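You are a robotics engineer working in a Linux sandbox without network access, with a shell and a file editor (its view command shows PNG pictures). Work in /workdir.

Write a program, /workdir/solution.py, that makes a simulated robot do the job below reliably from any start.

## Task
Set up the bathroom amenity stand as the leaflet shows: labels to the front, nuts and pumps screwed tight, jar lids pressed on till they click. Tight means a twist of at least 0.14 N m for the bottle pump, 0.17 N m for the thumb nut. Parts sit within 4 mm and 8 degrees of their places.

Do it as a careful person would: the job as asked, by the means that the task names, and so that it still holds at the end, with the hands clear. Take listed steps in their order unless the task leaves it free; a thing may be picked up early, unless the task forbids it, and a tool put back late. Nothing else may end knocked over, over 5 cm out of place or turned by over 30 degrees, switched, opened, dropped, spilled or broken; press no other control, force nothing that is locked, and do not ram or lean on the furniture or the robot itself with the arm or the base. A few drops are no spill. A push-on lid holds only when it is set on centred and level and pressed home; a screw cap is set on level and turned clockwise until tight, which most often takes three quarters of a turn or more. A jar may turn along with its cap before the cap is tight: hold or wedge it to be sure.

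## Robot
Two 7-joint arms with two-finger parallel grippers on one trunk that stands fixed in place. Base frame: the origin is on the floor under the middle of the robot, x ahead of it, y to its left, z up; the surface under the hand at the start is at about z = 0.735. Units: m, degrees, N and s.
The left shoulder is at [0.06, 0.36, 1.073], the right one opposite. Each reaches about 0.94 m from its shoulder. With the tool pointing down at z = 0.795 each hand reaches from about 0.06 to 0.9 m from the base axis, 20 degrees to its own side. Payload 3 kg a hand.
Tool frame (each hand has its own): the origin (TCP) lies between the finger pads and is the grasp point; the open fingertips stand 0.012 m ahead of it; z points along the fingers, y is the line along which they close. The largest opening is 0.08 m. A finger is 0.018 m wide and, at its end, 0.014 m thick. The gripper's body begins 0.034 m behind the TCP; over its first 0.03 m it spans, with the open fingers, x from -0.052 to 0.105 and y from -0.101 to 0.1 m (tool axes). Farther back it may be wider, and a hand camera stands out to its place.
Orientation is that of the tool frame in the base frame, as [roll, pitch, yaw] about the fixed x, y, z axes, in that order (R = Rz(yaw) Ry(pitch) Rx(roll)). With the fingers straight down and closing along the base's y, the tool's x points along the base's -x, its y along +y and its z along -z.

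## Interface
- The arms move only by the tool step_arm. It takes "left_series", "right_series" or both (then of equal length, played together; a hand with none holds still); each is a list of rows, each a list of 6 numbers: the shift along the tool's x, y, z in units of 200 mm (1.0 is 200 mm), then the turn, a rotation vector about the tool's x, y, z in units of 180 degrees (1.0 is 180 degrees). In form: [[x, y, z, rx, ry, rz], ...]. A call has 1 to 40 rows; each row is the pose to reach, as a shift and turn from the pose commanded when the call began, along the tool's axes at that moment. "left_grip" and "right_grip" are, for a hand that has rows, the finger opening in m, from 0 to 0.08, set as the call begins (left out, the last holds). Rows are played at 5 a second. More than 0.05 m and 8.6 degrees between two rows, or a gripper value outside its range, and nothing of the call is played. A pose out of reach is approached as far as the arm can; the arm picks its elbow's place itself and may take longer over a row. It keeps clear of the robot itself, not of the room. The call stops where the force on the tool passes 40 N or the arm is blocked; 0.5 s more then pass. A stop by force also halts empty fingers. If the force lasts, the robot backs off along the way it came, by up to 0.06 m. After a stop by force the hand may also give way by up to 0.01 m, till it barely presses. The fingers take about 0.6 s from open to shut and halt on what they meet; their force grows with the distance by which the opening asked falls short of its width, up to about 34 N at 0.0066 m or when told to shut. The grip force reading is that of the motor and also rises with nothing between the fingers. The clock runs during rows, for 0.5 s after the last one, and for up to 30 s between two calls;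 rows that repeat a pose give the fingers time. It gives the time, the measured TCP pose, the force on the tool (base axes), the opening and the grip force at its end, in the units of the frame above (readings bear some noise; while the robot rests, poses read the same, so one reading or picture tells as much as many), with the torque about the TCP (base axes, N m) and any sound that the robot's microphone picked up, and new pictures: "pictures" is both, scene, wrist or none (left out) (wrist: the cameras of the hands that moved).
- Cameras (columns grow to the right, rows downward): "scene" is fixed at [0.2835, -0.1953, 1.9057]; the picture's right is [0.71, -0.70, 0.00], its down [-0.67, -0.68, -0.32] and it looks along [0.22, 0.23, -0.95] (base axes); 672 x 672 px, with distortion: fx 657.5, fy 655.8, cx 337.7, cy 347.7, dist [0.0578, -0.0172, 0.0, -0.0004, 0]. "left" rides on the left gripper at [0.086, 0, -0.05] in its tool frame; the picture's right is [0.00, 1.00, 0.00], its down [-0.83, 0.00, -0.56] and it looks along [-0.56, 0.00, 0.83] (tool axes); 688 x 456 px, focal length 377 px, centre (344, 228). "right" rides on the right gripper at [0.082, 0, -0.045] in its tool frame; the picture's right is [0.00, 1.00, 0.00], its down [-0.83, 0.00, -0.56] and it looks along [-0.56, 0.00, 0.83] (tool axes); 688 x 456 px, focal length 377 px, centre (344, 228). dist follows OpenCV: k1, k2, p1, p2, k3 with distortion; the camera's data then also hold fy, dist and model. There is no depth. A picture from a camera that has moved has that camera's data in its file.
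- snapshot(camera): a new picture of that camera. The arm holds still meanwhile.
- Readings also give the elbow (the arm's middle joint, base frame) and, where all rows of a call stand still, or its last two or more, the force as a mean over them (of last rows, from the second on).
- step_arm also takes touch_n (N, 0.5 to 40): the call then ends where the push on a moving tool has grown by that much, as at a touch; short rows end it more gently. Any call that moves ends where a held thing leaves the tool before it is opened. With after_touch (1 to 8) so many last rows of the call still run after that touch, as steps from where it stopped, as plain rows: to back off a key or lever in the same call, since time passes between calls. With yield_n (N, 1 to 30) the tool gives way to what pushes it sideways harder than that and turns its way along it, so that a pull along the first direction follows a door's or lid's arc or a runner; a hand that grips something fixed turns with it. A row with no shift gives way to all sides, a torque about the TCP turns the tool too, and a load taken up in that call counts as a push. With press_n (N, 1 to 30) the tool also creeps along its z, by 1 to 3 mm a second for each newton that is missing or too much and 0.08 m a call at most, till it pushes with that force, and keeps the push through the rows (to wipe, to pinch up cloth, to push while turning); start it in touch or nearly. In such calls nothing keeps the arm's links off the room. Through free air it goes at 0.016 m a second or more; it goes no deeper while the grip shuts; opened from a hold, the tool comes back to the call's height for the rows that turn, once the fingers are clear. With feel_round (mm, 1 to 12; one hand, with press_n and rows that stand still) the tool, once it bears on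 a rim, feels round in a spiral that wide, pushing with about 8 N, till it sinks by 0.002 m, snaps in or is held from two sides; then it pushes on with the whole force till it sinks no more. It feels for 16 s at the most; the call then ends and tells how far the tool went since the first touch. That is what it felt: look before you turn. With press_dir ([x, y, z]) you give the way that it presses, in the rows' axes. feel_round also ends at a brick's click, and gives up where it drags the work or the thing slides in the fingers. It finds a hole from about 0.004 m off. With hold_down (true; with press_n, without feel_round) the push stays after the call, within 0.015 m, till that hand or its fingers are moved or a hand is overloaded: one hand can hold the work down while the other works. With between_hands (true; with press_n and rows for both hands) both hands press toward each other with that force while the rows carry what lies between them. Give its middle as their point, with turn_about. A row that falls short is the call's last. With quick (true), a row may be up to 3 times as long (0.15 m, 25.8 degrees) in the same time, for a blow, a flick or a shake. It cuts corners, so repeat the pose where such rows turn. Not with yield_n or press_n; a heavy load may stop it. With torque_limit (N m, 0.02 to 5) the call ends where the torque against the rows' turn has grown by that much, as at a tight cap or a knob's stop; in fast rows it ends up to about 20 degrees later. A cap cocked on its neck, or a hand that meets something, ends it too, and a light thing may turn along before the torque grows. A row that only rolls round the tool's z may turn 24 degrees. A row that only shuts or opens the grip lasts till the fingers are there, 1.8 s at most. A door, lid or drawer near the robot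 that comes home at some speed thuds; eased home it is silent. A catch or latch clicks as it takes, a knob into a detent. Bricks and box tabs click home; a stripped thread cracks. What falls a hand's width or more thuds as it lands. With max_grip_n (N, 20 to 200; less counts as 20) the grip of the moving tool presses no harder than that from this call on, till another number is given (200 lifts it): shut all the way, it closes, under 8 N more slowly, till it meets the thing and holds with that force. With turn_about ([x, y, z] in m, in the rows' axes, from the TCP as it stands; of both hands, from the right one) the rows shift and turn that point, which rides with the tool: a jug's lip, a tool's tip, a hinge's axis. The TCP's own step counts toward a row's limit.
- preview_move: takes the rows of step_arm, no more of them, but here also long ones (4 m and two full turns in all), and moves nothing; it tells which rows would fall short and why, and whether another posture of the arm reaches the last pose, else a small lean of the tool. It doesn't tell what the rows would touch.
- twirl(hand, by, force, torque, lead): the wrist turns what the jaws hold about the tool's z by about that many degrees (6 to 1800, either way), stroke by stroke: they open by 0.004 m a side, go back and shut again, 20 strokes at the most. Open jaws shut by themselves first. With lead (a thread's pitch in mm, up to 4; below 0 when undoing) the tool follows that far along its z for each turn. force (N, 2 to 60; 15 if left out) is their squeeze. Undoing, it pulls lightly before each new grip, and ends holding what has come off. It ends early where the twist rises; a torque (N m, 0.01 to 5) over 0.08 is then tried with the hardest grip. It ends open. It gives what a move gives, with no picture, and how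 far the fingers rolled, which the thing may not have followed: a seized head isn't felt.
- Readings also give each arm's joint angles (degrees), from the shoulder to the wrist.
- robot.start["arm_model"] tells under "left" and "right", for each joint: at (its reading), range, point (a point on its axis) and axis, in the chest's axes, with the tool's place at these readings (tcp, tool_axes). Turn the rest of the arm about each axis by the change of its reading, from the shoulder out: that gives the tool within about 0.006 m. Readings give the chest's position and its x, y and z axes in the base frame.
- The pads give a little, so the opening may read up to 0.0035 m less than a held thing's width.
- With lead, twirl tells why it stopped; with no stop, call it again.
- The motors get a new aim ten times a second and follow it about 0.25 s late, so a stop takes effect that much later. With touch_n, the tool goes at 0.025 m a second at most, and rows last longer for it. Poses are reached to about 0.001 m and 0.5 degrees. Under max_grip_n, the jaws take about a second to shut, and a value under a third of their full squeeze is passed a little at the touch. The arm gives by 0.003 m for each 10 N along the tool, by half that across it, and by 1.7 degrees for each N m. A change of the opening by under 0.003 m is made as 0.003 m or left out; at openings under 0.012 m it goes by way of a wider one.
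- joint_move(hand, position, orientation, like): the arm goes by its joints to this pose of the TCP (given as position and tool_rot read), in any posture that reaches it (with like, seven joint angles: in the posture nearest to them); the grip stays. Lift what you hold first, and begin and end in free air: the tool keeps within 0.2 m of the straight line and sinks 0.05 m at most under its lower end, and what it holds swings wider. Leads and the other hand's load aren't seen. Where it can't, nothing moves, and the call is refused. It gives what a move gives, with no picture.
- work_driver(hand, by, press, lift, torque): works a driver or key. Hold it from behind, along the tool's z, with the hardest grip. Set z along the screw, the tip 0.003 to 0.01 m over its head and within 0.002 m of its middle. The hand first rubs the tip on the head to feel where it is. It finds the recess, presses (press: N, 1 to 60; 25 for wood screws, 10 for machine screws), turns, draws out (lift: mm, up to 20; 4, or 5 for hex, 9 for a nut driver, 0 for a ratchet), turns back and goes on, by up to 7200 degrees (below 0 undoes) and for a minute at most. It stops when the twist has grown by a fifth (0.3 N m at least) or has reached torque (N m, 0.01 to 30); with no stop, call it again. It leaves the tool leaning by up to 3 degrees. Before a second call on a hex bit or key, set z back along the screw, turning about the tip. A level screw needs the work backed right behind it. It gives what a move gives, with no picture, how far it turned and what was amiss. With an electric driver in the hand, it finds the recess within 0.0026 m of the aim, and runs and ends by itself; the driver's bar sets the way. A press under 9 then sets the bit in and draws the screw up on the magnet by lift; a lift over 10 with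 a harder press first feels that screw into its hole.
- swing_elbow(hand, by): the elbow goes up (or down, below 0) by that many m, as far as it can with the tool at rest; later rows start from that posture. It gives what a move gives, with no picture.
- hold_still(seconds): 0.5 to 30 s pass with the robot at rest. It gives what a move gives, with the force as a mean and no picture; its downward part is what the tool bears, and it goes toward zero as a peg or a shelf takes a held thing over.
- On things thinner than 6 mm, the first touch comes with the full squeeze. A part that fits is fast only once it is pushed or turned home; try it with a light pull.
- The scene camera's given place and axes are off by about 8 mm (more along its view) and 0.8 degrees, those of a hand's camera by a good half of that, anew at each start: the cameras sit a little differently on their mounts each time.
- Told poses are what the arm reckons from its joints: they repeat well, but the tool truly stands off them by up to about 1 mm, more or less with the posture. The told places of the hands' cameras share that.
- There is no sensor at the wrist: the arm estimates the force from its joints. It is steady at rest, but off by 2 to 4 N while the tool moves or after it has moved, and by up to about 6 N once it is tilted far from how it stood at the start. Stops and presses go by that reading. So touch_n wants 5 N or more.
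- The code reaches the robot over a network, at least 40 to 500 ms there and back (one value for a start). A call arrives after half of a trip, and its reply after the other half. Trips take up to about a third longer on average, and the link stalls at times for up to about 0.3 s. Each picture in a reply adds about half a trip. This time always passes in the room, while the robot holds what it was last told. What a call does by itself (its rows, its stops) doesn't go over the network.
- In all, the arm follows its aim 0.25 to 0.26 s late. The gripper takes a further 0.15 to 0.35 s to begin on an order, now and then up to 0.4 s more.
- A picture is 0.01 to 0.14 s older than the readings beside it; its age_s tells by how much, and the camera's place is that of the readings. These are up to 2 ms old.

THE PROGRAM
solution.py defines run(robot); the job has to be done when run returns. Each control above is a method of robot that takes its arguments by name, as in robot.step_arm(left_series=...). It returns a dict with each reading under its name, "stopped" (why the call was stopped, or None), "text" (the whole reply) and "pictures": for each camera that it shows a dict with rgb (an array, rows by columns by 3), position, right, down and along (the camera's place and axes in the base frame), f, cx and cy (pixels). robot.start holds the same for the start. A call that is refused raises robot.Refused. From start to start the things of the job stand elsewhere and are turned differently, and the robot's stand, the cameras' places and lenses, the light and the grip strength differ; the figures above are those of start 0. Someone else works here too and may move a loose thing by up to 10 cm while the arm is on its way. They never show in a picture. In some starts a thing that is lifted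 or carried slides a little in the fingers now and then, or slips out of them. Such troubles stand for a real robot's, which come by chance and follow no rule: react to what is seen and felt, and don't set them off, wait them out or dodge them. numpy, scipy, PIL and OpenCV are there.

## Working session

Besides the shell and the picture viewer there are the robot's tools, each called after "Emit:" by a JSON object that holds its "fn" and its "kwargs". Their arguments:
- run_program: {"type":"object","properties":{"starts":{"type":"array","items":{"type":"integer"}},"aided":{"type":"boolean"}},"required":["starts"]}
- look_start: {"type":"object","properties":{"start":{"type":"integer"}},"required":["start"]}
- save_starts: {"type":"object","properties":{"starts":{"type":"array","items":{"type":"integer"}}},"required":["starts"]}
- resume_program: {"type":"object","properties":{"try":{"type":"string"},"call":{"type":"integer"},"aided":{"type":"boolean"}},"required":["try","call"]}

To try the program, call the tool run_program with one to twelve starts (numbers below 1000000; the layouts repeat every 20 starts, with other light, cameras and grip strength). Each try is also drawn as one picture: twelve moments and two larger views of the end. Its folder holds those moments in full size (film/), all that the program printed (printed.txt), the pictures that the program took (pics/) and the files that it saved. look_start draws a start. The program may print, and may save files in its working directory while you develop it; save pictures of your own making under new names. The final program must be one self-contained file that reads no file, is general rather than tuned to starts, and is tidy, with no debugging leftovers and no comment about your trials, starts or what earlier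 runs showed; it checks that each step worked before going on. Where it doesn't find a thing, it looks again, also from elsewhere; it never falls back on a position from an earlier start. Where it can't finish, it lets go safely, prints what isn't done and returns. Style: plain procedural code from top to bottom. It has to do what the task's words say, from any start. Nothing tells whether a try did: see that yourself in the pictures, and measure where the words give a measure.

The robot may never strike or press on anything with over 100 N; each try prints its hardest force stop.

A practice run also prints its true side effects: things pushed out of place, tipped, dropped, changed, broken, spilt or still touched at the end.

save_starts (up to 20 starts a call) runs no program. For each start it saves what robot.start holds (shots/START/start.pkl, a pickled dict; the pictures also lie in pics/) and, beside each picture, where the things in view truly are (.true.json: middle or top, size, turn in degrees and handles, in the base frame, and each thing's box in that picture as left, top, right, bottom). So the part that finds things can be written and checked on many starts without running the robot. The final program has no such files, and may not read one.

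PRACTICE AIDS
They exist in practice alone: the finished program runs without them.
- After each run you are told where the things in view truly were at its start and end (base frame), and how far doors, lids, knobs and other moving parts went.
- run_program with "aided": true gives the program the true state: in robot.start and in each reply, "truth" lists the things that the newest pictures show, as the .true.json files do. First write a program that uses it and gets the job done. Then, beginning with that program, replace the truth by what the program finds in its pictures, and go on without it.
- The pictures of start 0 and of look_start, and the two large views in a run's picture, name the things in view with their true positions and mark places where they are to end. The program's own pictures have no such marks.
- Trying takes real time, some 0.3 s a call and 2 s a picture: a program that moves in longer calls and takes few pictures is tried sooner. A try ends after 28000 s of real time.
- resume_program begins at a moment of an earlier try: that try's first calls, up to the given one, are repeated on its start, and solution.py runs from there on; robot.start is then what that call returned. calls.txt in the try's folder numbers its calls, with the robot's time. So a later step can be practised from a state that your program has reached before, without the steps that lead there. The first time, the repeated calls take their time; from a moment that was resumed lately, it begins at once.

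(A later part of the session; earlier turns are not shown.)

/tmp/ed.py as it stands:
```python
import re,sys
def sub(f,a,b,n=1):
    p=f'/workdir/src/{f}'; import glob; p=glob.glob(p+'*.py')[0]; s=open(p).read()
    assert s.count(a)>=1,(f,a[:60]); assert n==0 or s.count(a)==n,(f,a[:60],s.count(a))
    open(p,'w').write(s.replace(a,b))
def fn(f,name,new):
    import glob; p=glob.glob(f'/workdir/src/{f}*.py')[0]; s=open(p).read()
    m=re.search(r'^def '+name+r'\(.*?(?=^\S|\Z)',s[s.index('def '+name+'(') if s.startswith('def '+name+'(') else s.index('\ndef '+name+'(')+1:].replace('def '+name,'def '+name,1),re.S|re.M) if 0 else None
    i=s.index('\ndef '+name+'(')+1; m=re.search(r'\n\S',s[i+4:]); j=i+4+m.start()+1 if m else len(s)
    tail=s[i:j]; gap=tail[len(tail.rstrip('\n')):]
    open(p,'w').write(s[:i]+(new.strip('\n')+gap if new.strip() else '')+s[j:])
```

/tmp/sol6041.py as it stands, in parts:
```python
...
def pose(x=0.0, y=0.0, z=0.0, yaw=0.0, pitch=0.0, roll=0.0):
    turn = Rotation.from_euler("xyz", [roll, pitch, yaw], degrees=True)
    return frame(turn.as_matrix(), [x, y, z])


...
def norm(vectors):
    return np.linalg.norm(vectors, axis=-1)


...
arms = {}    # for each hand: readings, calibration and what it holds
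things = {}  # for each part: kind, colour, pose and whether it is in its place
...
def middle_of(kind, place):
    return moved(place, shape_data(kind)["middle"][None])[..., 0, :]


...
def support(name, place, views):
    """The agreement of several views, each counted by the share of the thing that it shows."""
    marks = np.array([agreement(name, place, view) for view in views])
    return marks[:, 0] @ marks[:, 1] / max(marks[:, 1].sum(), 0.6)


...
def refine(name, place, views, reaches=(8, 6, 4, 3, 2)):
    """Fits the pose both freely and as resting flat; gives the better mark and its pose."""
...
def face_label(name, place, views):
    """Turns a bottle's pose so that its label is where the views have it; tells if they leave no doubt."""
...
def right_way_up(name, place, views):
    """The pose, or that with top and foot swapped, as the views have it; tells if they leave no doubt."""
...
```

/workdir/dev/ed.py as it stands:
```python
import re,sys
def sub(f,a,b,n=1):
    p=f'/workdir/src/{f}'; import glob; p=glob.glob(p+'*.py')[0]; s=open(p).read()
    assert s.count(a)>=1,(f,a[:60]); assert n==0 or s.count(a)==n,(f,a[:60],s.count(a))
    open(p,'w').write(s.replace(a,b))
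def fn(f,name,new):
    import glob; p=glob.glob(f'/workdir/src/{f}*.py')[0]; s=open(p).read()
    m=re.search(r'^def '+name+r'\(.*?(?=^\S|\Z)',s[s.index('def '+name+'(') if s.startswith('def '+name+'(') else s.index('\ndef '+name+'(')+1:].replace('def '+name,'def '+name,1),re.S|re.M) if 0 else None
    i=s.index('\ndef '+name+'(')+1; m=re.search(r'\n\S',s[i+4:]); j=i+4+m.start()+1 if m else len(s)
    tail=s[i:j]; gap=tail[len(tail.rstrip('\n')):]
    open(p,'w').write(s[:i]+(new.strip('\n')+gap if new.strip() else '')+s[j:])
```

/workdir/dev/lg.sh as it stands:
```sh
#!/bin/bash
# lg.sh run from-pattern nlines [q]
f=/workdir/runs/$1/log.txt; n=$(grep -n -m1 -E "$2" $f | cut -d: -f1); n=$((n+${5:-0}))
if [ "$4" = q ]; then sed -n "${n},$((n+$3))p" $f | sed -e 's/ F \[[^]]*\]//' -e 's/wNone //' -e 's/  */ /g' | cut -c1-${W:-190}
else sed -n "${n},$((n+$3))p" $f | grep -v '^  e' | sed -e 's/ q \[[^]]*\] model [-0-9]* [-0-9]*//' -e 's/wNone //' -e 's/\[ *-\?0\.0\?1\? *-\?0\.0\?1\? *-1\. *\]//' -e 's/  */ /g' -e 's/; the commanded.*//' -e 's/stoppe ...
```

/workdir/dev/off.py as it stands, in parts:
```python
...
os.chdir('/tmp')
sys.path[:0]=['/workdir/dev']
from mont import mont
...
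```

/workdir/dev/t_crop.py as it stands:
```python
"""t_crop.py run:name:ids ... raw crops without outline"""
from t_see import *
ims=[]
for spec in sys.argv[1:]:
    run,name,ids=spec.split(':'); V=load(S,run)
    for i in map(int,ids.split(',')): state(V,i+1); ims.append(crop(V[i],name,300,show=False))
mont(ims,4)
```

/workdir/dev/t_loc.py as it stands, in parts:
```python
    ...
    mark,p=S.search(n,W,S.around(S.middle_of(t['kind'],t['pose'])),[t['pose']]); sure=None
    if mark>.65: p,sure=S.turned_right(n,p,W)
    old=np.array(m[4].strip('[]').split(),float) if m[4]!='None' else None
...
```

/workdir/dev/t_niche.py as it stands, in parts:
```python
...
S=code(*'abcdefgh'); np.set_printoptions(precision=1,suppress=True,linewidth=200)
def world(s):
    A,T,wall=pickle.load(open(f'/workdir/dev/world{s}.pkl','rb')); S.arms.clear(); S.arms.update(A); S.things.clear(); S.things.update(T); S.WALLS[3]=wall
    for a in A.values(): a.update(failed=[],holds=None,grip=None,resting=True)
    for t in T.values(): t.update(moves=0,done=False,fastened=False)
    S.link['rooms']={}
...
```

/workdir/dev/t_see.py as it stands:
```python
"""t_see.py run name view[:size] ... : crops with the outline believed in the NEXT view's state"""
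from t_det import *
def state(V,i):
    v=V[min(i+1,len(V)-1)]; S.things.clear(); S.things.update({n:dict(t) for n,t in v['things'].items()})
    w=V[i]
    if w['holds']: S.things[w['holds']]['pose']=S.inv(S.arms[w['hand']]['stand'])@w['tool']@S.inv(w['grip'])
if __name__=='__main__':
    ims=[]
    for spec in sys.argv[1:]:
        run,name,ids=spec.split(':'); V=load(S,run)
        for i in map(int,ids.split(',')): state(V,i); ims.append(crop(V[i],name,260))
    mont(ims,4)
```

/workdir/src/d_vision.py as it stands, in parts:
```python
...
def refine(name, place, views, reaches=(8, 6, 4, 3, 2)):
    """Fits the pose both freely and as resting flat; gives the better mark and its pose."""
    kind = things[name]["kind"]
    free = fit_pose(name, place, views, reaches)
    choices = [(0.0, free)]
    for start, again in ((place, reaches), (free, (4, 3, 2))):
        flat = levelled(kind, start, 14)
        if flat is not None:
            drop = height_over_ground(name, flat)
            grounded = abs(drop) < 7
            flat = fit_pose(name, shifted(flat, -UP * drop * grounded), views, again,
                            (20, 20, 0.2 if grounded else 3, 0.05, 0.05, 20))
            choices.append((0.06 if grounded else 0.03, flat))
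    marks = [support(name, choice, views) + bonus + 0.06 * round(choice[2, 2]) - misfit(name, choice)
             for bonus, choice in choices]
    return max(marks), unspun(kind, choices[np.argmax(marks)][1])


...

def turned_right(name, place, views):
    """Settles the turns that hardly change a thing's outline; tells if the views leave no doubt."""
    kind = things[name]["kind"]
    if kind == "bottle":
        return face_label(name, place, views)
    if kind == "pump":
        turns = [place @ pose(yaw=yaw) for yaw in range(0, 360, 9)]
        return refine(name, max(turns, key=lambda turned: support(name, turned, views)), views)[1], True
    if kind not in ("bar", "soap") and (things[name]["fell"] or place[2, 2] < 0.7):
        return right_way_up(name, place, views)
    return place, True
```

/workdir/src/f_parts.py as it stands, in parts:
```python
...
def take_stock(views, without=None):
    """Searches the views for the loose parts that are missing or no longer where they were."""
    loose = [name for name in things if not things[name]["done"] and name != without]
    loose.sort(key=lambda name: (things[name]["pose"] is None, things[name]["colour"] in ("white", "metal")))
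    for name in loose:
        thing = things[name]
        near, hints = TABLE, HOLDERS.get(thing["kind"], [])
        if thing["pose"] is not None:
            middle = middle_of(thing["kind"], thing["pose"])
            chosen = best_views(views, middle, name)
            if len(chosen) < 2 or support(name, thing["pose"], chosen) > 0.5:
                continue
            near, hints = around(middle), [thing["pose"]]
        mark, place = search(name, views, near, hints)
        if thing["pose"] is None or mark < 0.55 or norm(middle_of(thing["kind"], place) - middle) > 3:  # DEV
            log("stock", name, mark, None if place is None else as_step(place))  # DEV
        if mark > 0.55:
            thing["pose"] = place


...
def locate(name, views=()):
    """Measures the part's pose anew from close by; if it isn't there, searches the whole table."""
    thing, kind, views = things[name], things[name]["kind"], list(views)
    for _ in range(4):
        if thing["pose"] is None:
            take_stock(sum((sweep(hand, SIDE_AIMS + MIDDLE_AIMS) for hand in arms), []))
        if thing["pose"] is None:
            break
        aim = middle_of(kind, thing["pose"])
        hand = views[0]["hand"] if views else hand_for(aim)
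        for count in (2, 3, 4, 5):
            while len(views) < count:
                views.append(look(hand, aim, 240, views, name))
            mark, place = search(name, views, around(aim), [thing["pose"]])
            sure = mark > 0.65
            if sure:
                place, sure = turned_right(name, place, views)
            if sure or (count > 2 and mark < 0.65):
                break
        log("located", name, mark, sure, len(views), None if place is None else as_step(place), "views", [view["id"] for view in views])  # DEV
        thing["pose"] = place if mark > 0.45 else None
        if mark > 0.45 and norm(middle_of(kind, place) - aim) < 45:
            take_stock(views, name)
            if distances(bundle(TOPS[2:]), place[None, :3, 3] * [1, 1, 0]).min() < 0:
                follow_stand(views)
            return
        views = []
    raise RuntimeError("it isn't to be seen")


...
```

```bash
cd /workdir/dev; cat > /tmp/e1.py <<'EOF'
import sys; sys.path.insert(0,'/workdir/dev')
from ed import *
sub('d','grounded = abs(drop) < 7','grounded = drop < 7')
fn('d','turned_right','''
def turned_right(name, place, views):
    """Settles the turns and shifts that hardly change a thing's outline; tells if the views leave no doubt."""
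    kind = things[name]["kind"]
    if kind == "bottle":
        return face_label(name, place, views)
    if kind in ("pump", "bar"):
        changes = [pose(yaw=yaw) for yaw in range(0, 360, 9)] if kind == "pump" \\
            else [pose(y=y) for y in (0, -65, 65)]
        best = max((place @ change for change in changes), key=lambda choice: support(name, choice, views))
        return refine(name, best, views)[1], True
    if kind != "soap" and (things[name]["fell"] or place[2, 2] < 0.7):
        return right_way_up(name, place, views)
    return place, True
''')
sub('f','''            sure = mark > 0.65
            if sure:
                place, sure = turned_right(name, place, views)
            if sure or (count > 2 and mark < 0.65):
                break
''','''            place, sure = turned_right(name, place, views) if mark > 0.45 else (None, False)
            if (sure and mark > 0.65) or (count > 2 and mark < 0.65):
                break
''')
sub('f','''        thing["pose"] = place if mark > 0.45 else None
        if mark > 0.45 and norm(''','''        thing["pose"] = place
        if place is not None and norm(''')
EOF
python3 /tmp/e1.py; sed -i 's/if mark>.65: p/if mark>.45: p/' t_loc.py
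export OMP_NUM_THREADS=1; (for r in 104 112; do python3 t_loc.py 012_start$r "pump"; done > /tmp/o1 2>&1 &  for r in 120; do python3 t_loc.py 012_start$r "nut" fell; done >/tmp/o2 2>&1; wait); cat /tmp/o1 /tmp/o2 | sed -e 's/  */ /g' -e 's/np.float64//g' | cut -c1-200
```

```text
shampoo pump [76, 77] old 0.986 [143.7 385.2 89.9 0. -0. 4.2] new 0.95 True [143.7 385.2 89.9 0. -0. 0. ] 0.6s
shampoo pump [80, 81] old 0.734 [ 45.9 107.3 114.6 0. 0. -94.8] new 0.88 True [ 45.8 107.4 115.3 0. -0. -90.6] 0.7s
shampoo pump [83, 84, 85] old 0.776 [ 45.1 107.1 107. 0. -0. -155.5] new 0.8 True [ 45.1 107.1 107. 0. -0. -3.1] 1.0s
shower gel pump [86, 87] old 0.817 [144.3 323.1 89.8 -0. 0. -3.7] new 0.88 True [144.4 323.1 89.9 0. 0. 0.6] 0.6s
shower gel pump [90, 91] old 0.71 [ 45.7 42.1 114.7 0. 0. -177.9] new 0.84 True [ 45.7 42.1 114.7 0. 0. -179.8] 0.6s
shower gel pump [93, 94] old 0.686 [ 45.5 41.9 107.6 -0. 0. 159.8] new 0.7 True [ 45.5 41.8 107.5 -0. 0. 2.2] 0.6s
body lotion pump [95, 96] old 0.924 [144.3 261.2 89.7 -0. -0. -4.2] new 0.95 True [144.2 261.2 89.8 -0. -0. 0.7] 0.6s
body lotion pump [99, 100] old 0.855 [ 45. -22.9 114.3 -0. 0. 176.4] new 0.97 True [ 45. -22.9 114.3 0. -0. -177.9] 0.6s
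body lotion pump [102, 103, 104] old 0.746 [ 45.2 -23.3 107. -0. -0. 167.4] new 0.76 True [ 45.3 -23.3 107. -0. 0. 10. ] 0.9s
shampoo pump [239, 240] old 0.872 [143.4 384.7 89.8 -0. -0. 6.7] new 0.94 True [143.4 384.7 89.8 0. -0. 0.4] 0.6s
shampoo pump [243, 244] old 0.71 [ 45.8 106.7 113.9 2.1 -0.5 -168.8] new 0.86 True [ 45.5 106.7 114.2 0. 0. -173.5] 0.6s
shampoo pump [246, 247] old 0.687 [ 45.7 106.9 106.8 0. -0. 131.7] new 0.68 True [ 45.7 106.9 106.8 -0. -0. -90. ] 0.6s
shower gel pump [248, 249] old 0.824 [143.8 322.9 89.6 -0. -0. -3.7] new 0.87 True [143.8 322.9 89.7 0. -0. -0.8] 0.6s
shower gel pump [252, 253] old 0.795 [ 46. 41.8 114.5 0. -0. -175.9] new 0.96 True [ 46.1 41.8 114.7 0. -0. -170.9] 0.7s
shower gel pump [255, 256] old 0.674 [ 45.5 41.7 106.9 -0. -0. 143.2] new 0.71 True [ 45.6 41.7 106.9 0. -0. 3. ] 0.6s
body lotion pump [257, 258] old 0.85 [144.1 260.8 89.6 0. -0. -4.9] new 0.88 True [144.1 260.8 89.7 0. -0. -1. ] 0.6s
body lotion pump [261, 262] old 0.87 [ 45.3 -23.4 114.8 -0. -0. -88.5] new 0.98 True [ 45.3 -23.4 114.9 -0. -0. -83.2] 0.7s
body lotion pump [264, 265] old 0.681 [ 45.4 -23.4 107. 0. -0. -135.8] new 0.74 True [ 45.4 -23.5 106.9 -0. -0. 8.4] 0.7s
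left thumb nut [98, 99] old 1.009 [-56.4 399.9 8.9 0. -0. 0.8] new 1.0 True [-56.4 399.9 8.9 0. -0. -5.1] [([(1.03), (0.77)], array([1.03, 0.08]))] 0.3s
left thumb nut [102, 103] old 1.005 [ 44.9 157.2 110.7 0. 0. -90.3] new 1.0 True [ 44.9 157.2 110.7 0. 0. -90. ] [([(1.0), (0.83)], array([1. , 0.45]))] 0.3s
left thumb nut [105, 106] old 0.987 [ 44.7 157.8 105.1 0. 0. -84.2] new 0.99 True [ 44.7 157.7 105.1 -0. -0. -84.7] [([(0.99), (0.81)], array([0.99, 0.11]))] 0.3s
right thumb nut [107, 108] old 1.062 [-56.2 345.3 9. 0. -0. 35.1] new 1.06 True [-56.2 345.3 9. -0. 0. 34.5] [([(1.06), (0.82)], array([1.06, 0.26]))] 0.3s
right thumb nut [110, 111] old 0.992 [-55.2 275.5 8.9 -0. -0. 19.8] new 1.0 True [-55.2 275.5 8.9 -0. 0. 18.6] [([(0.99), (0.74)], array([0.99, 0.05]))] 1.0s
right thumb nut [112, 113] old 0.988 [-55.3 274.7 8.8 0. -0. 20.7] new 0.99 True [-55.3 274.8 8.8 -0. -0. 38.1] [([(0.98), (0.71)], array([0.98, 0.1 ]))] 0.3s
right thumb nut [115, 116] old 1.002 [-49.6 273.7 20.7 0.1 90.2 -12.2] new 1.0 True [-49.6 273.7 20.7 6.2 89.8 -6.2] [([(1.0), (0.87)], array([1.45, 0.87]))] 0.9s
right thumb nut [119, 120] old 0.865 [-172.7 -13.3 11.7 48. 81.9 -55.4] new 0.87 True [-172.7 -13.3 11.7 51.5 78.9 -51.5] [([(0.87), (0.73)], array([0.95, 0.73]))] 0.3s
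right thumb nut [123, 124] old 0.882 [-169.2 -13.2 11.8 66.8 75.9 -80.4] new 0.87 True [-169.2 -13.2 11.8 72.1 67.4 -72.1] [([(0.87), (0.74)], array([1.32, 0.74]))] 0.3s
right thumb nut [127, 128] old 0.892 [-169.5 -12.9 11.8 58.8 84.4 -85.4] new 0.87 True [-169.5 -12.9 11.8 70.2 68.7 -70.2] [([(0.87), (0.72)], array([1.21, 0.72]))] 0.3s
right thumb nut [131, 132] old 0.927 [-169.4 -13.4 11.8 59.2 84.2 -85.7] new 0.93 True [-169.4 -13.4 11.8 70.5 68.5 -70.5] [([(0.92), (0.69)], array([1.13, 0.69]))] 0.3s
right thumb nut [135, 136] old 0.82 [-169.5 -13.2 11.7 59.2 84. -85.3] new 0.84 True [-169.6 -13.6 11. 68.9 68.6 -69.9] [([(0.85), (0.72)], array([1.22, 0.72]))] 0.3s
right thumb nut [139, 140] old 0.87 [-170. -13.4 11.8 58.5 84.3 -84.7] new 0.84 True [-169.9 -13.4 11.7 69.7 69. -69.7] [([(0.83), (0.73)], array([1.28, 0.73]))] 0.3s
right thumb nut [143, 144] old 0.865 [-169.9 -13.1 11.8 58.2 84.5 -84.7] new 0.84 True [-169.9 -13.1 11.7 69.4 69.2 -69.4] [([(0.84), (0.72)], array([1.18, 0.72]))] 0.3s
```

```bash
cd /workdir/runs; ls 012_start112 | head -30; cat 012_start112/printed.txt | tail -5; grep -n -A14 "===== shampoo pump" 012_start112/log.txt | head -1; cd ../dev; grep -n "pump" ../runs/012_start112/log.txt | cut -c1-150 | sed -n 1,48p
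```

```text
calls.txt
film
film.png
log.txt
pics
post.txt
printed.txt
solution.py
state_00.pkl
state_01.pkl
state_02.pkl
state_03.pkl
state_04.pkl
state_05.pkl
state_06.pkl
state_07.pkl
state_08.pkl
state_09.pkl
state_10.pkl
state_11.pkl
state_12.pkl
state_13.pkl
state_14.pkl
state_15.pkl
state_16.pkl
state_17.pkl
views.pkl
gave up locking bar the locking bar can't be brought into its place
gave up soap the soap can't be brought into its place
Not done: locking bar, soap
1061:===== shampoo pump 2105.7
90:stock shampoo pump 0.855 [143.68 261.16  89.86   0.     0.    -3.83]
91:stock shower gel pump 0.819 [143.43 384.95  89.7    0.    -0.    -4.47]
92:stock body lotion pump 0.781 [143.55 323.03  89.82   0.     0.     2.67]
1061:===== shampoo pump 2105.7
1068:located shampoo pump 0.872 True 2 [143.44 384.69  89.78  -0.    -0.     6.69] views [239, 240]
1070:offset shampoo pump 294.62 -17.224 0.004
1071:plan shampoo pump left final 0.935 grip [  0.    0.   17.5   0.    0.  -45. ] 30 48 48 to [ 45.  107.  116.5   0.    0.    0. ]
1075:before grasp shampoo pump 0.719 0.78 [-0.09 -0.05 -0.08] [-0.13  0.1  -0.2 ] view 241
1082:in hand shampoo pump 0.75 0.75 [ 0.36 -0.29  0.37  0.08 -0.76  0.96] view 242
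1089:lowered shampoo pump -0.344
1098:located shampoo pump 0.71 True 2 [  45.85  106.69  113.93    2.11   -0.49 -168.8 ] views [243, 244]
1100:offset shampoo pump 0.902 6.93 1.466
1105:before grasp shampoo pump 0.748 0.789 [ 0.02  0.09 -1.65] [ 0.47 -0.37  0.22] view 245
1111:stroke shampoo pump False 180.1 0.0 7.643 twist 0.01
1116:stroke shampoo pump False 180.301 1.0 7.643 twist 0.0
1121:stroke shampoo pump False 179.699 3.1 7.643 twist 0.0
1126:stroke shampoo pump True 77.7 4.4 7.643 twist -0.01
1130:stroke shampoo pump False 102.5 5.1 7.643 twist -0.01
1135:stroke shampoo pump False 179.397 5.9 7.643 twist 0.07
1140:stroke shampoo pump True 28.8 7.3 7.643 twist -0.02
1144:stroke shampoo pump True 18.3 7.1 7.643 twist -0.07
1148:stroke shampoo pump True 10.4 7.0 7.643 twist -0.05
1155:located shampoo pump 0.687 True 2 [ 45.66 106.87 106.81   0.    -0.   131.74] views [246, 247]
1157:offset shampoo pump 0.671 -0.194 0.004
1158:===== shower gel pump 2291.4
1163:located shower gel pump 0.824 True 2 [143.85 322.88  89.64  -0.    -0.    -3.7 ] views [248, 249]
1165:offset shower gel pump 297.767 -17.363 0.004
1166:plan shower gel pump left final 0.963 grip [  0.    0.   17.5   0.    0.  -45. ] 30 48 48 to [ 45.   42.  116.5   0.    0.    0. ]
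1169:before grasp shower gel pump 0.871 0.775 [-0.11  0.03 -0.96] [-0.08 -0.13 -0.11] view 250
1176:in hand shower gel pump 0.767 0.767 [ 0.54 -0.14  0.11 -0.04  0.84 -0.36] view 251
1183:lowered shower gel pump -0.592
1192:located shower gel pump 0.795 True 2 [  46.01   41.82  114.49    0.     -0.   -175.9 ] views [252, 253]
1194:offset shower gel pump 1.026 7.49 0.006
1199:before grasp shower gel pump 0.728 0.789 [-0.04  0.03 -0.27] [ 0.   -0.42  0.08] view 254
1205:stroke shower gel pump False 179.8 0.0 8.071 twist 0.01
1210:stroke shower gel pump False 179.996 1.7 8.071 twist 0.0
1215:stroke shower gel pump False 180.602 2.5 8.071 twist -0.05
1220:stroke shower gel pump False 179.7 4.9 8.071 twist 0.0
1225:stroke shower gel pump False 179.599 6.2 8.071 twist 0.12
1230:stroke shower gel pump True 26.6 7.5 8.071 twist -0.13
1234:stroke shower gel pump True 10.1 7.1 8.071 twist 0.0
1238:stroke shower gel pump True 8.1 7.2 8.071 twist 0.0
1242:probe shower gel pump grip 20.9 limit 0.2 True 18.8 twist -0.01 -0.01 
1247:probe shower gel pump grip 21.1 limit 0.3 True 6.9 twist 0.0 -0.01 
1252:probe shower gel pump grip 20.2 limit 0.4 False 23.5 twist 0.24 0.19 
1257:probe shower gel pump grip 20.7 limit 0.5 False 23.7 twist 0.26 0.24 
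1262:probe shower gel pump grip 20.5 limit 0.6 False 23.7 twist 0.29 0.24 
1267:probe shower gel pump grip 34.9 limit 0.2 True 0.5 twist -0.01 -0.02 
```

```bash
cd /workdir/dev; OMP_NUM_THREADS=1 python3 t_crop.py "012_start112:shampoo pump:246,247" "012_start112:body lotion pump:264,265" "012_start104:body lotion pump:102,103,104" "012_start104:shampoo pump:83"
```

```text
(no output)
```

View /tmp/a.png

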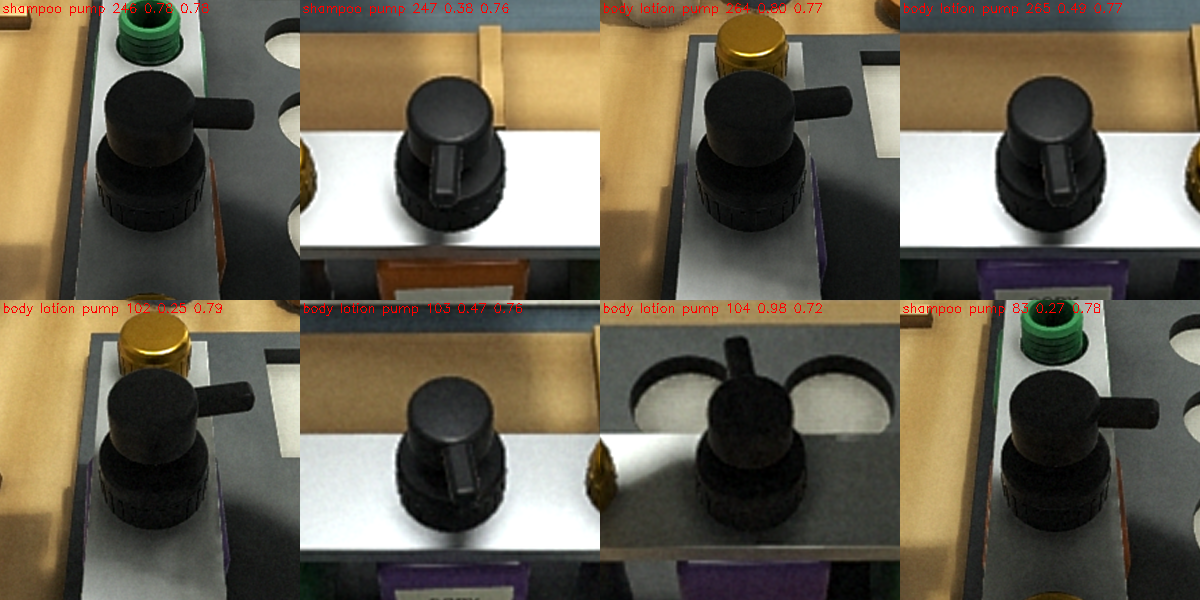

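```bash
cd /workdir/dev; cat > /tmp/t.py <<'EOF'
import sys; sys.path.insert(0,'/workdir/dev')
from t_niche import *
for s in (0,2,5,6,7,8,10,11,13,16,17,19):
    world(s); o=[]
    for n,t in S.things.items():
        p=t['pose']
        if p is not None and p[2,2]<.985: o.append(f"{n}: mid {S.middle_of(t['kind'],p).round()} axis {p[:3,2].round(2)*100}")
    print(s,S.arms['left']['stand'][:2,3].round(),'; '.join(o))
EOF
OMP_NUM_THREADS=1 python3 /tmp/t.py; OMP_NUM_THREADS=1 timeout 200 python3 t_hook.py 8
```

```text
0 [588. -20.] shampoo bottle: mid [185. 459.  50.] axis [18. 27. 95.]; soap: mid [ -66. -446.   17.] axis [  2. -22.  97.]
2 [685. -20.] body lotion bottle: mid [168. 475.  22.] axis [  0. 100.  -0.]; soap dish: mid [-130.  -22.   19.] axis [-25.  -1.  97.]
5 [587. -70.] shampoo bottle: mid [ 23. 505.  22.] axis [ -0. 100.   0.]; left mug: mid [ 259. -368.   27.] axis [99. 14.  3.]
6 [ 635. -120.] shower gel bottle: mid [ 70. 476.  22.] axis [ -0. 100.  -0.]; left mug: mid [ 135. -449.   46.] axis [  0. -28.  96.]
7 [635.  81.] shampoo bottle: mid [ 37. 487.  22.] axis [-24.  97.  -0.]; left mug: mid [ 123. -458.   45.] axis [ -0. -21.  98.]; soap dish: mid [-133.   68.   18.] axis [-23.   0.  97.]; soap: mid [ -94. -435.   21.] axis [ -0. -26.  97.]
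8 [ 637. -120.] body lotion bottle: mid [132. 476.  22.] axis [  0. 100.  -0.]; soap: mid [-138. -419.   20.] axis [-18.   0.  98.]
10 [586. -19.] shampoo bottle: mid [ 42. 476.  22.] axis [74. 67. -0.]; left mug: mid [ 258. -438.   27.] axis [ 99. -16.   4.]; soap: mid [ -70. -453.   18.] axis [ -9. -30.  95.]
11 [ 588. -170.] left mug: mid [ 101. -505.   27.] axis [-15. -99.   3.]; soap: mid [ -89. -447.   18.] axis [  2. -20.  98.]
13 [686.  29.] shampoo bottle: mid [  2. 489.  22.] axis [-24.  97.  -0.]; soap dish: mid [-126.  254.   21.] axis [-18.   1.  98.]; soap: mid [ -50. -447.   18.] axis [  1. -18.  98.]
16 [687. -20.] shampoo bottle: mid [ 51. 480.  22.] axis [50. 87. -0.]; soap: mid [ -97. -449.   18.] axis [ -3. -27.  96.]
17 [ 585. -171.] shampoo bottle: mid [ 35. 490.  22.] axis [-26.  97.  -0.]; soap dish: mid [-137.  240.   18.] axis [-20.   0.  98.]
19 [635. -20.] shampoo bottle: mid [ 20. 456.  49.] axis [-0. 20. 98.]
8 hook 3.1 [ 24.2 -31.8 -14.4 -36.5   9.9   5.9] z [ 59. -16. -79.] cam [-25.1 -96.8   0.8] (array([  3.1,  23. ,   3.1, 135.2,  98.1,   5.7,   3.6]), np.int64(7))
8 hook 2.1 [ 16.5 -27.2 -18.6 -36.6   8.2   6.2] z [ 59. -13. -79.] cam [-29.8 -95.2  -6.4] (array([  2.1,  23.7,   2.7, 137. , 103.6,   4.5,   2.6]), np.int64(7))
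8 hook 1.9 [  8.1 -26.6   2.1 -34.2  11.5  21. ] z [ 56. -19. -81.] cam [ -2.8 -97.8  20.8] (array([  1.9,  26.6,   2. , 125.3,  57.2,  29.6,   3.4]), np.int64(23))
8 hook 1.9 [ 18.7 -27.7 -31.2 -39.    8.4  72. ] z [ 63. -14. -77.] cam [-44.4 -87.1 -20.9] (array([  1.9,  39. ,   2.6, 125.1, 114.4,   5. ,   2.1]), np.int64(11))
8 hook 1.2 [ 16.8 -41.1   9.8 -31.9   5.9  20.7] z [ 53. -10. -84.] cam [ 11.6 -97.6  18.6] (array([  1.2,  30.8,  21.2, 111.9,  22.7,  55.3,   2.4]), np.int64(7))
```

```bash
cd /workdir/runs; grep -n -E "bar|TROUBLE" 012_start112/log.txt | sed -e 's/  */ /g' | cut -c1-190 | sed -n 2,26p;  grep -n -E "plan locking|in hand locking" 012_start118/log.txt 012_start120/log.txt | sed -e 's/  */ /g' | cut -c1-200
```

```text
109:located locking bar 0.878 True 2 [154.25 -0.18 20.63 -0.01 -0. 0.05] views [23, 24]
110:plan locking bar left relay 1.811 grip [ 0. 0. 14.7 -4.71 -4.71 -89.91] 38 56 56 to [-170. -72.13 0. 0. 0. 0. ]
116:before grasp locking bar 0.631 0.67 [ 0.11 -0.01 -0.04] [ 0.06 -0.04 0.13] view 25
123:in hand locking bar 0.481 0.481 [-0.11 -0.21 -0.4 -0.03 0.53 -0.02] view 26
126:lowered locking bar 0.138
136:located locking bar 0.666 True 3 [-169.14 -72.69 -0.3 0.02 0. 0.02] views [27, 28, 29]
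238:===== locking bar 397.0
247:located locking bar 0.52 False 3 [-169.14 -72.58 -0.33 0. 0. 0.05] views [49, 50, 51]
248:offset locking bar 242.87 -98.332 0.046
249:plan locking bar left final 0.515 grip [ 0. 0. 13.7 -0. -0. -90. ] 38 56 56 to [45. 42. 98. 0. 0. 0.]
253:before grasp locking bar 0.714 0.758 [ 0.11 -0. -0.05] [ 0.02 -0.19 0.13] view 52
260:in hand locking bar 0.456 0.456 [ 0.28 -0.05 -0.09 -0.04 0.58 0.06] view 53
264:lowered locking bar 0.052
274:located locking bar 0.431 False 3 [45.8 41.42 97.29 0.02 0. -0.04] views [54, 55, 56]
321:stock locking bar 0.255 [-44.34 156.36 9.05 -0. -0. 64.71]
322:TROUBLE locking bar it isn't to be seen
373:stock locking bar 0.246 [-45.69 -52.49 24.55 0. -0.01 174.11]
374:TROUBLE locking bar it isn't to be seen
426:stock locking bar 0.309 [-50.84 -44.82 16.98 1.87 -1.52 0.91]
427:TROUBLE locking bar it isn't to be seen
478:stock locking bar 0.279 [-126.87 132.87 44.81 -13.97 -4.59 10.21]
479:TROUBLE locking bar it isn't to be seen
532:stock locking bar 0.285 [-53.27 -43.51 30.23 -0. 0. -1.81]
533:TROUBLE locking bar it isn't to be seen
584:stock locking bar 0.274 [ -48.19 -105.21 20.35 0. 0. 177.13]
012_start118/log.txt:109:plan locking bar right relay 5.913 grip [ -1.27 0.58 15.94 14.33 -23.32 73.02] 44.128 62.128 62.128 to [-170. 30.33 1.93 -0. 0. -0. ]
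012_start118/log.txt:135:plan locking bar right relay 2.186 grip [ 0. 0. 14.7 -4.71 -4.71 -89.91] 38 56 56 to [-170. 70.33 0. 0. 0. 180. ]
012_start118/log.txt:145:in hand locking bar 0.344 0.344 [ 0.32 -0.83 0.01 0.35 -0.29 -0.22] view 32
012_start118/log.txt:290:plan locking bar left final 0.463 grip [ 0. 0. 13.7 -0. -0. -90. ] 38 56 56 to [45. 42. 98. 0. 0. 0.]
012_start118/log.txt:300:in hand locking bar 0.507 0.507 [-0.15 -0.15 0.14 -0.05 0.29 -0.41] view 62
012_start120/log.txt:115:plan locking bar right relay 0.36 grip [ 0. 0. 13.7 0. 0. 90. ] 38 56 56 to [-170. -20.73 0. 0. 0. 0. ]
012_start120/log.txt:126:in hand locking bar 0.503 0.503 [ 0.05 -0.19 0. 0.09 1.11 0.11] view 26
012_start120/log.txt:450:plan locking bar left final 0.521 grip [ 0. 0. 13.7 -0. -0. -90. ] 38 56 56 to [45. 42. 98. 0. 0. 0.]
012_start120/log.txt:460:in hand locking bar 0.521 0.521 [-0.29 -0.26 0.46 0.02 0.44 -0.12] view 94
```

```bash
cd /workdir/dev; W=230 ./lg.sh 012_start118 "plan locking bar right relay 5.9" 17 n
```

```text
plan locking bar right relay 5.913 grip [ -1.27 0.58 15.94 14.33 -23.32 73.02] 44.128 62.128 62.128 to [-170. 30.33 1.93 -0. 0. -0. ]
 c67 r t206.7 n3 w62.1 [150. 0.8 151.5] [ 0.16 0.4 -0.9 ] W 61.8 F [-1.4, -1.4, -1.4] 
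 c68 r t207.9 n3 [150.4 0.9 94.7] [ 0.16 0.4 -0.9 ] W 61.8 F [-1.2, -0.1, -0.2] 
before grasp locking bar 0.821 0.318 [ 0.16 -0.07 -0.03] [0.11 0.42 0.39] view 25
 c69 r t209.5 n4 [151.4 1.5 79.5] [ 0.16 0.41 -0.9 ] W 61.8 F [-1.8, 0.2, -1.1] 
 c70 r t213.6 n17 {'touch_n': 9} [153. 1.3 35.7] [ 0.16 0.41 -0.9 ] W 61.8 F [-1.9, 0.2, 0.6] 
 c71 r t215.3 n1 w0 {'max_grip_n': 200} [153. 1.4 35.4] [ 0.16 0.41 -0.9 ] W 37.4 F [-0.8, -0.5, 1.6] 
 c72 r t216.5 n1 w62.1 [153. 1.4 36.1] [ 0.16 0.41 -0.9 ] W 62.5 F [-1.3, -0.7, -1.0] 
TROUBLE locking bar the fingers didn't find it
 c73 r t217.8 n3 [153. 1.4 36. ] [ 0.16 0.41 -0.9 ] W 62.5 F [-1.2, -0.7, -1.0] 
 c74 r t220.6 n11 {'touch_n': 20} [151.7 1.8 81.4] [ 0.16 0.41 -0.9 ] W 62.5 F [0.0, 0.2, -1.5] 
 c75 r t223.2 n6 w80 [137.2 -89.6 150.4] [ 0.06 0.3 -0.95] W 79.5 F [0.0, -0.7, -0.2] 
 c76 r t225.0 n2 [138.4 -91.5 150.7] [ 0.06 0.3 -0.95] W 79.5 F [-2.2, 1.3, -1.4] 
 c77 r t228.7 n15 w80 [104.8 0.5 172.4] W 79.5 F [-0.4, -0.6, 0.1] 
 c78 r t231.2 n2 [105. 0.8 172.7] W 79.5 F [-0.1, -0.5, -0.9] 
located locking bar 0.659 True 2 [137.82 -57.16 20.89 -0. 0. 164.02] views [26, 27]
 c79 r t235.2 n2 w80 [ 88.3 -57.7 173.2] W 79.5 F [-1.5, 0.3, -0.4] 
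```

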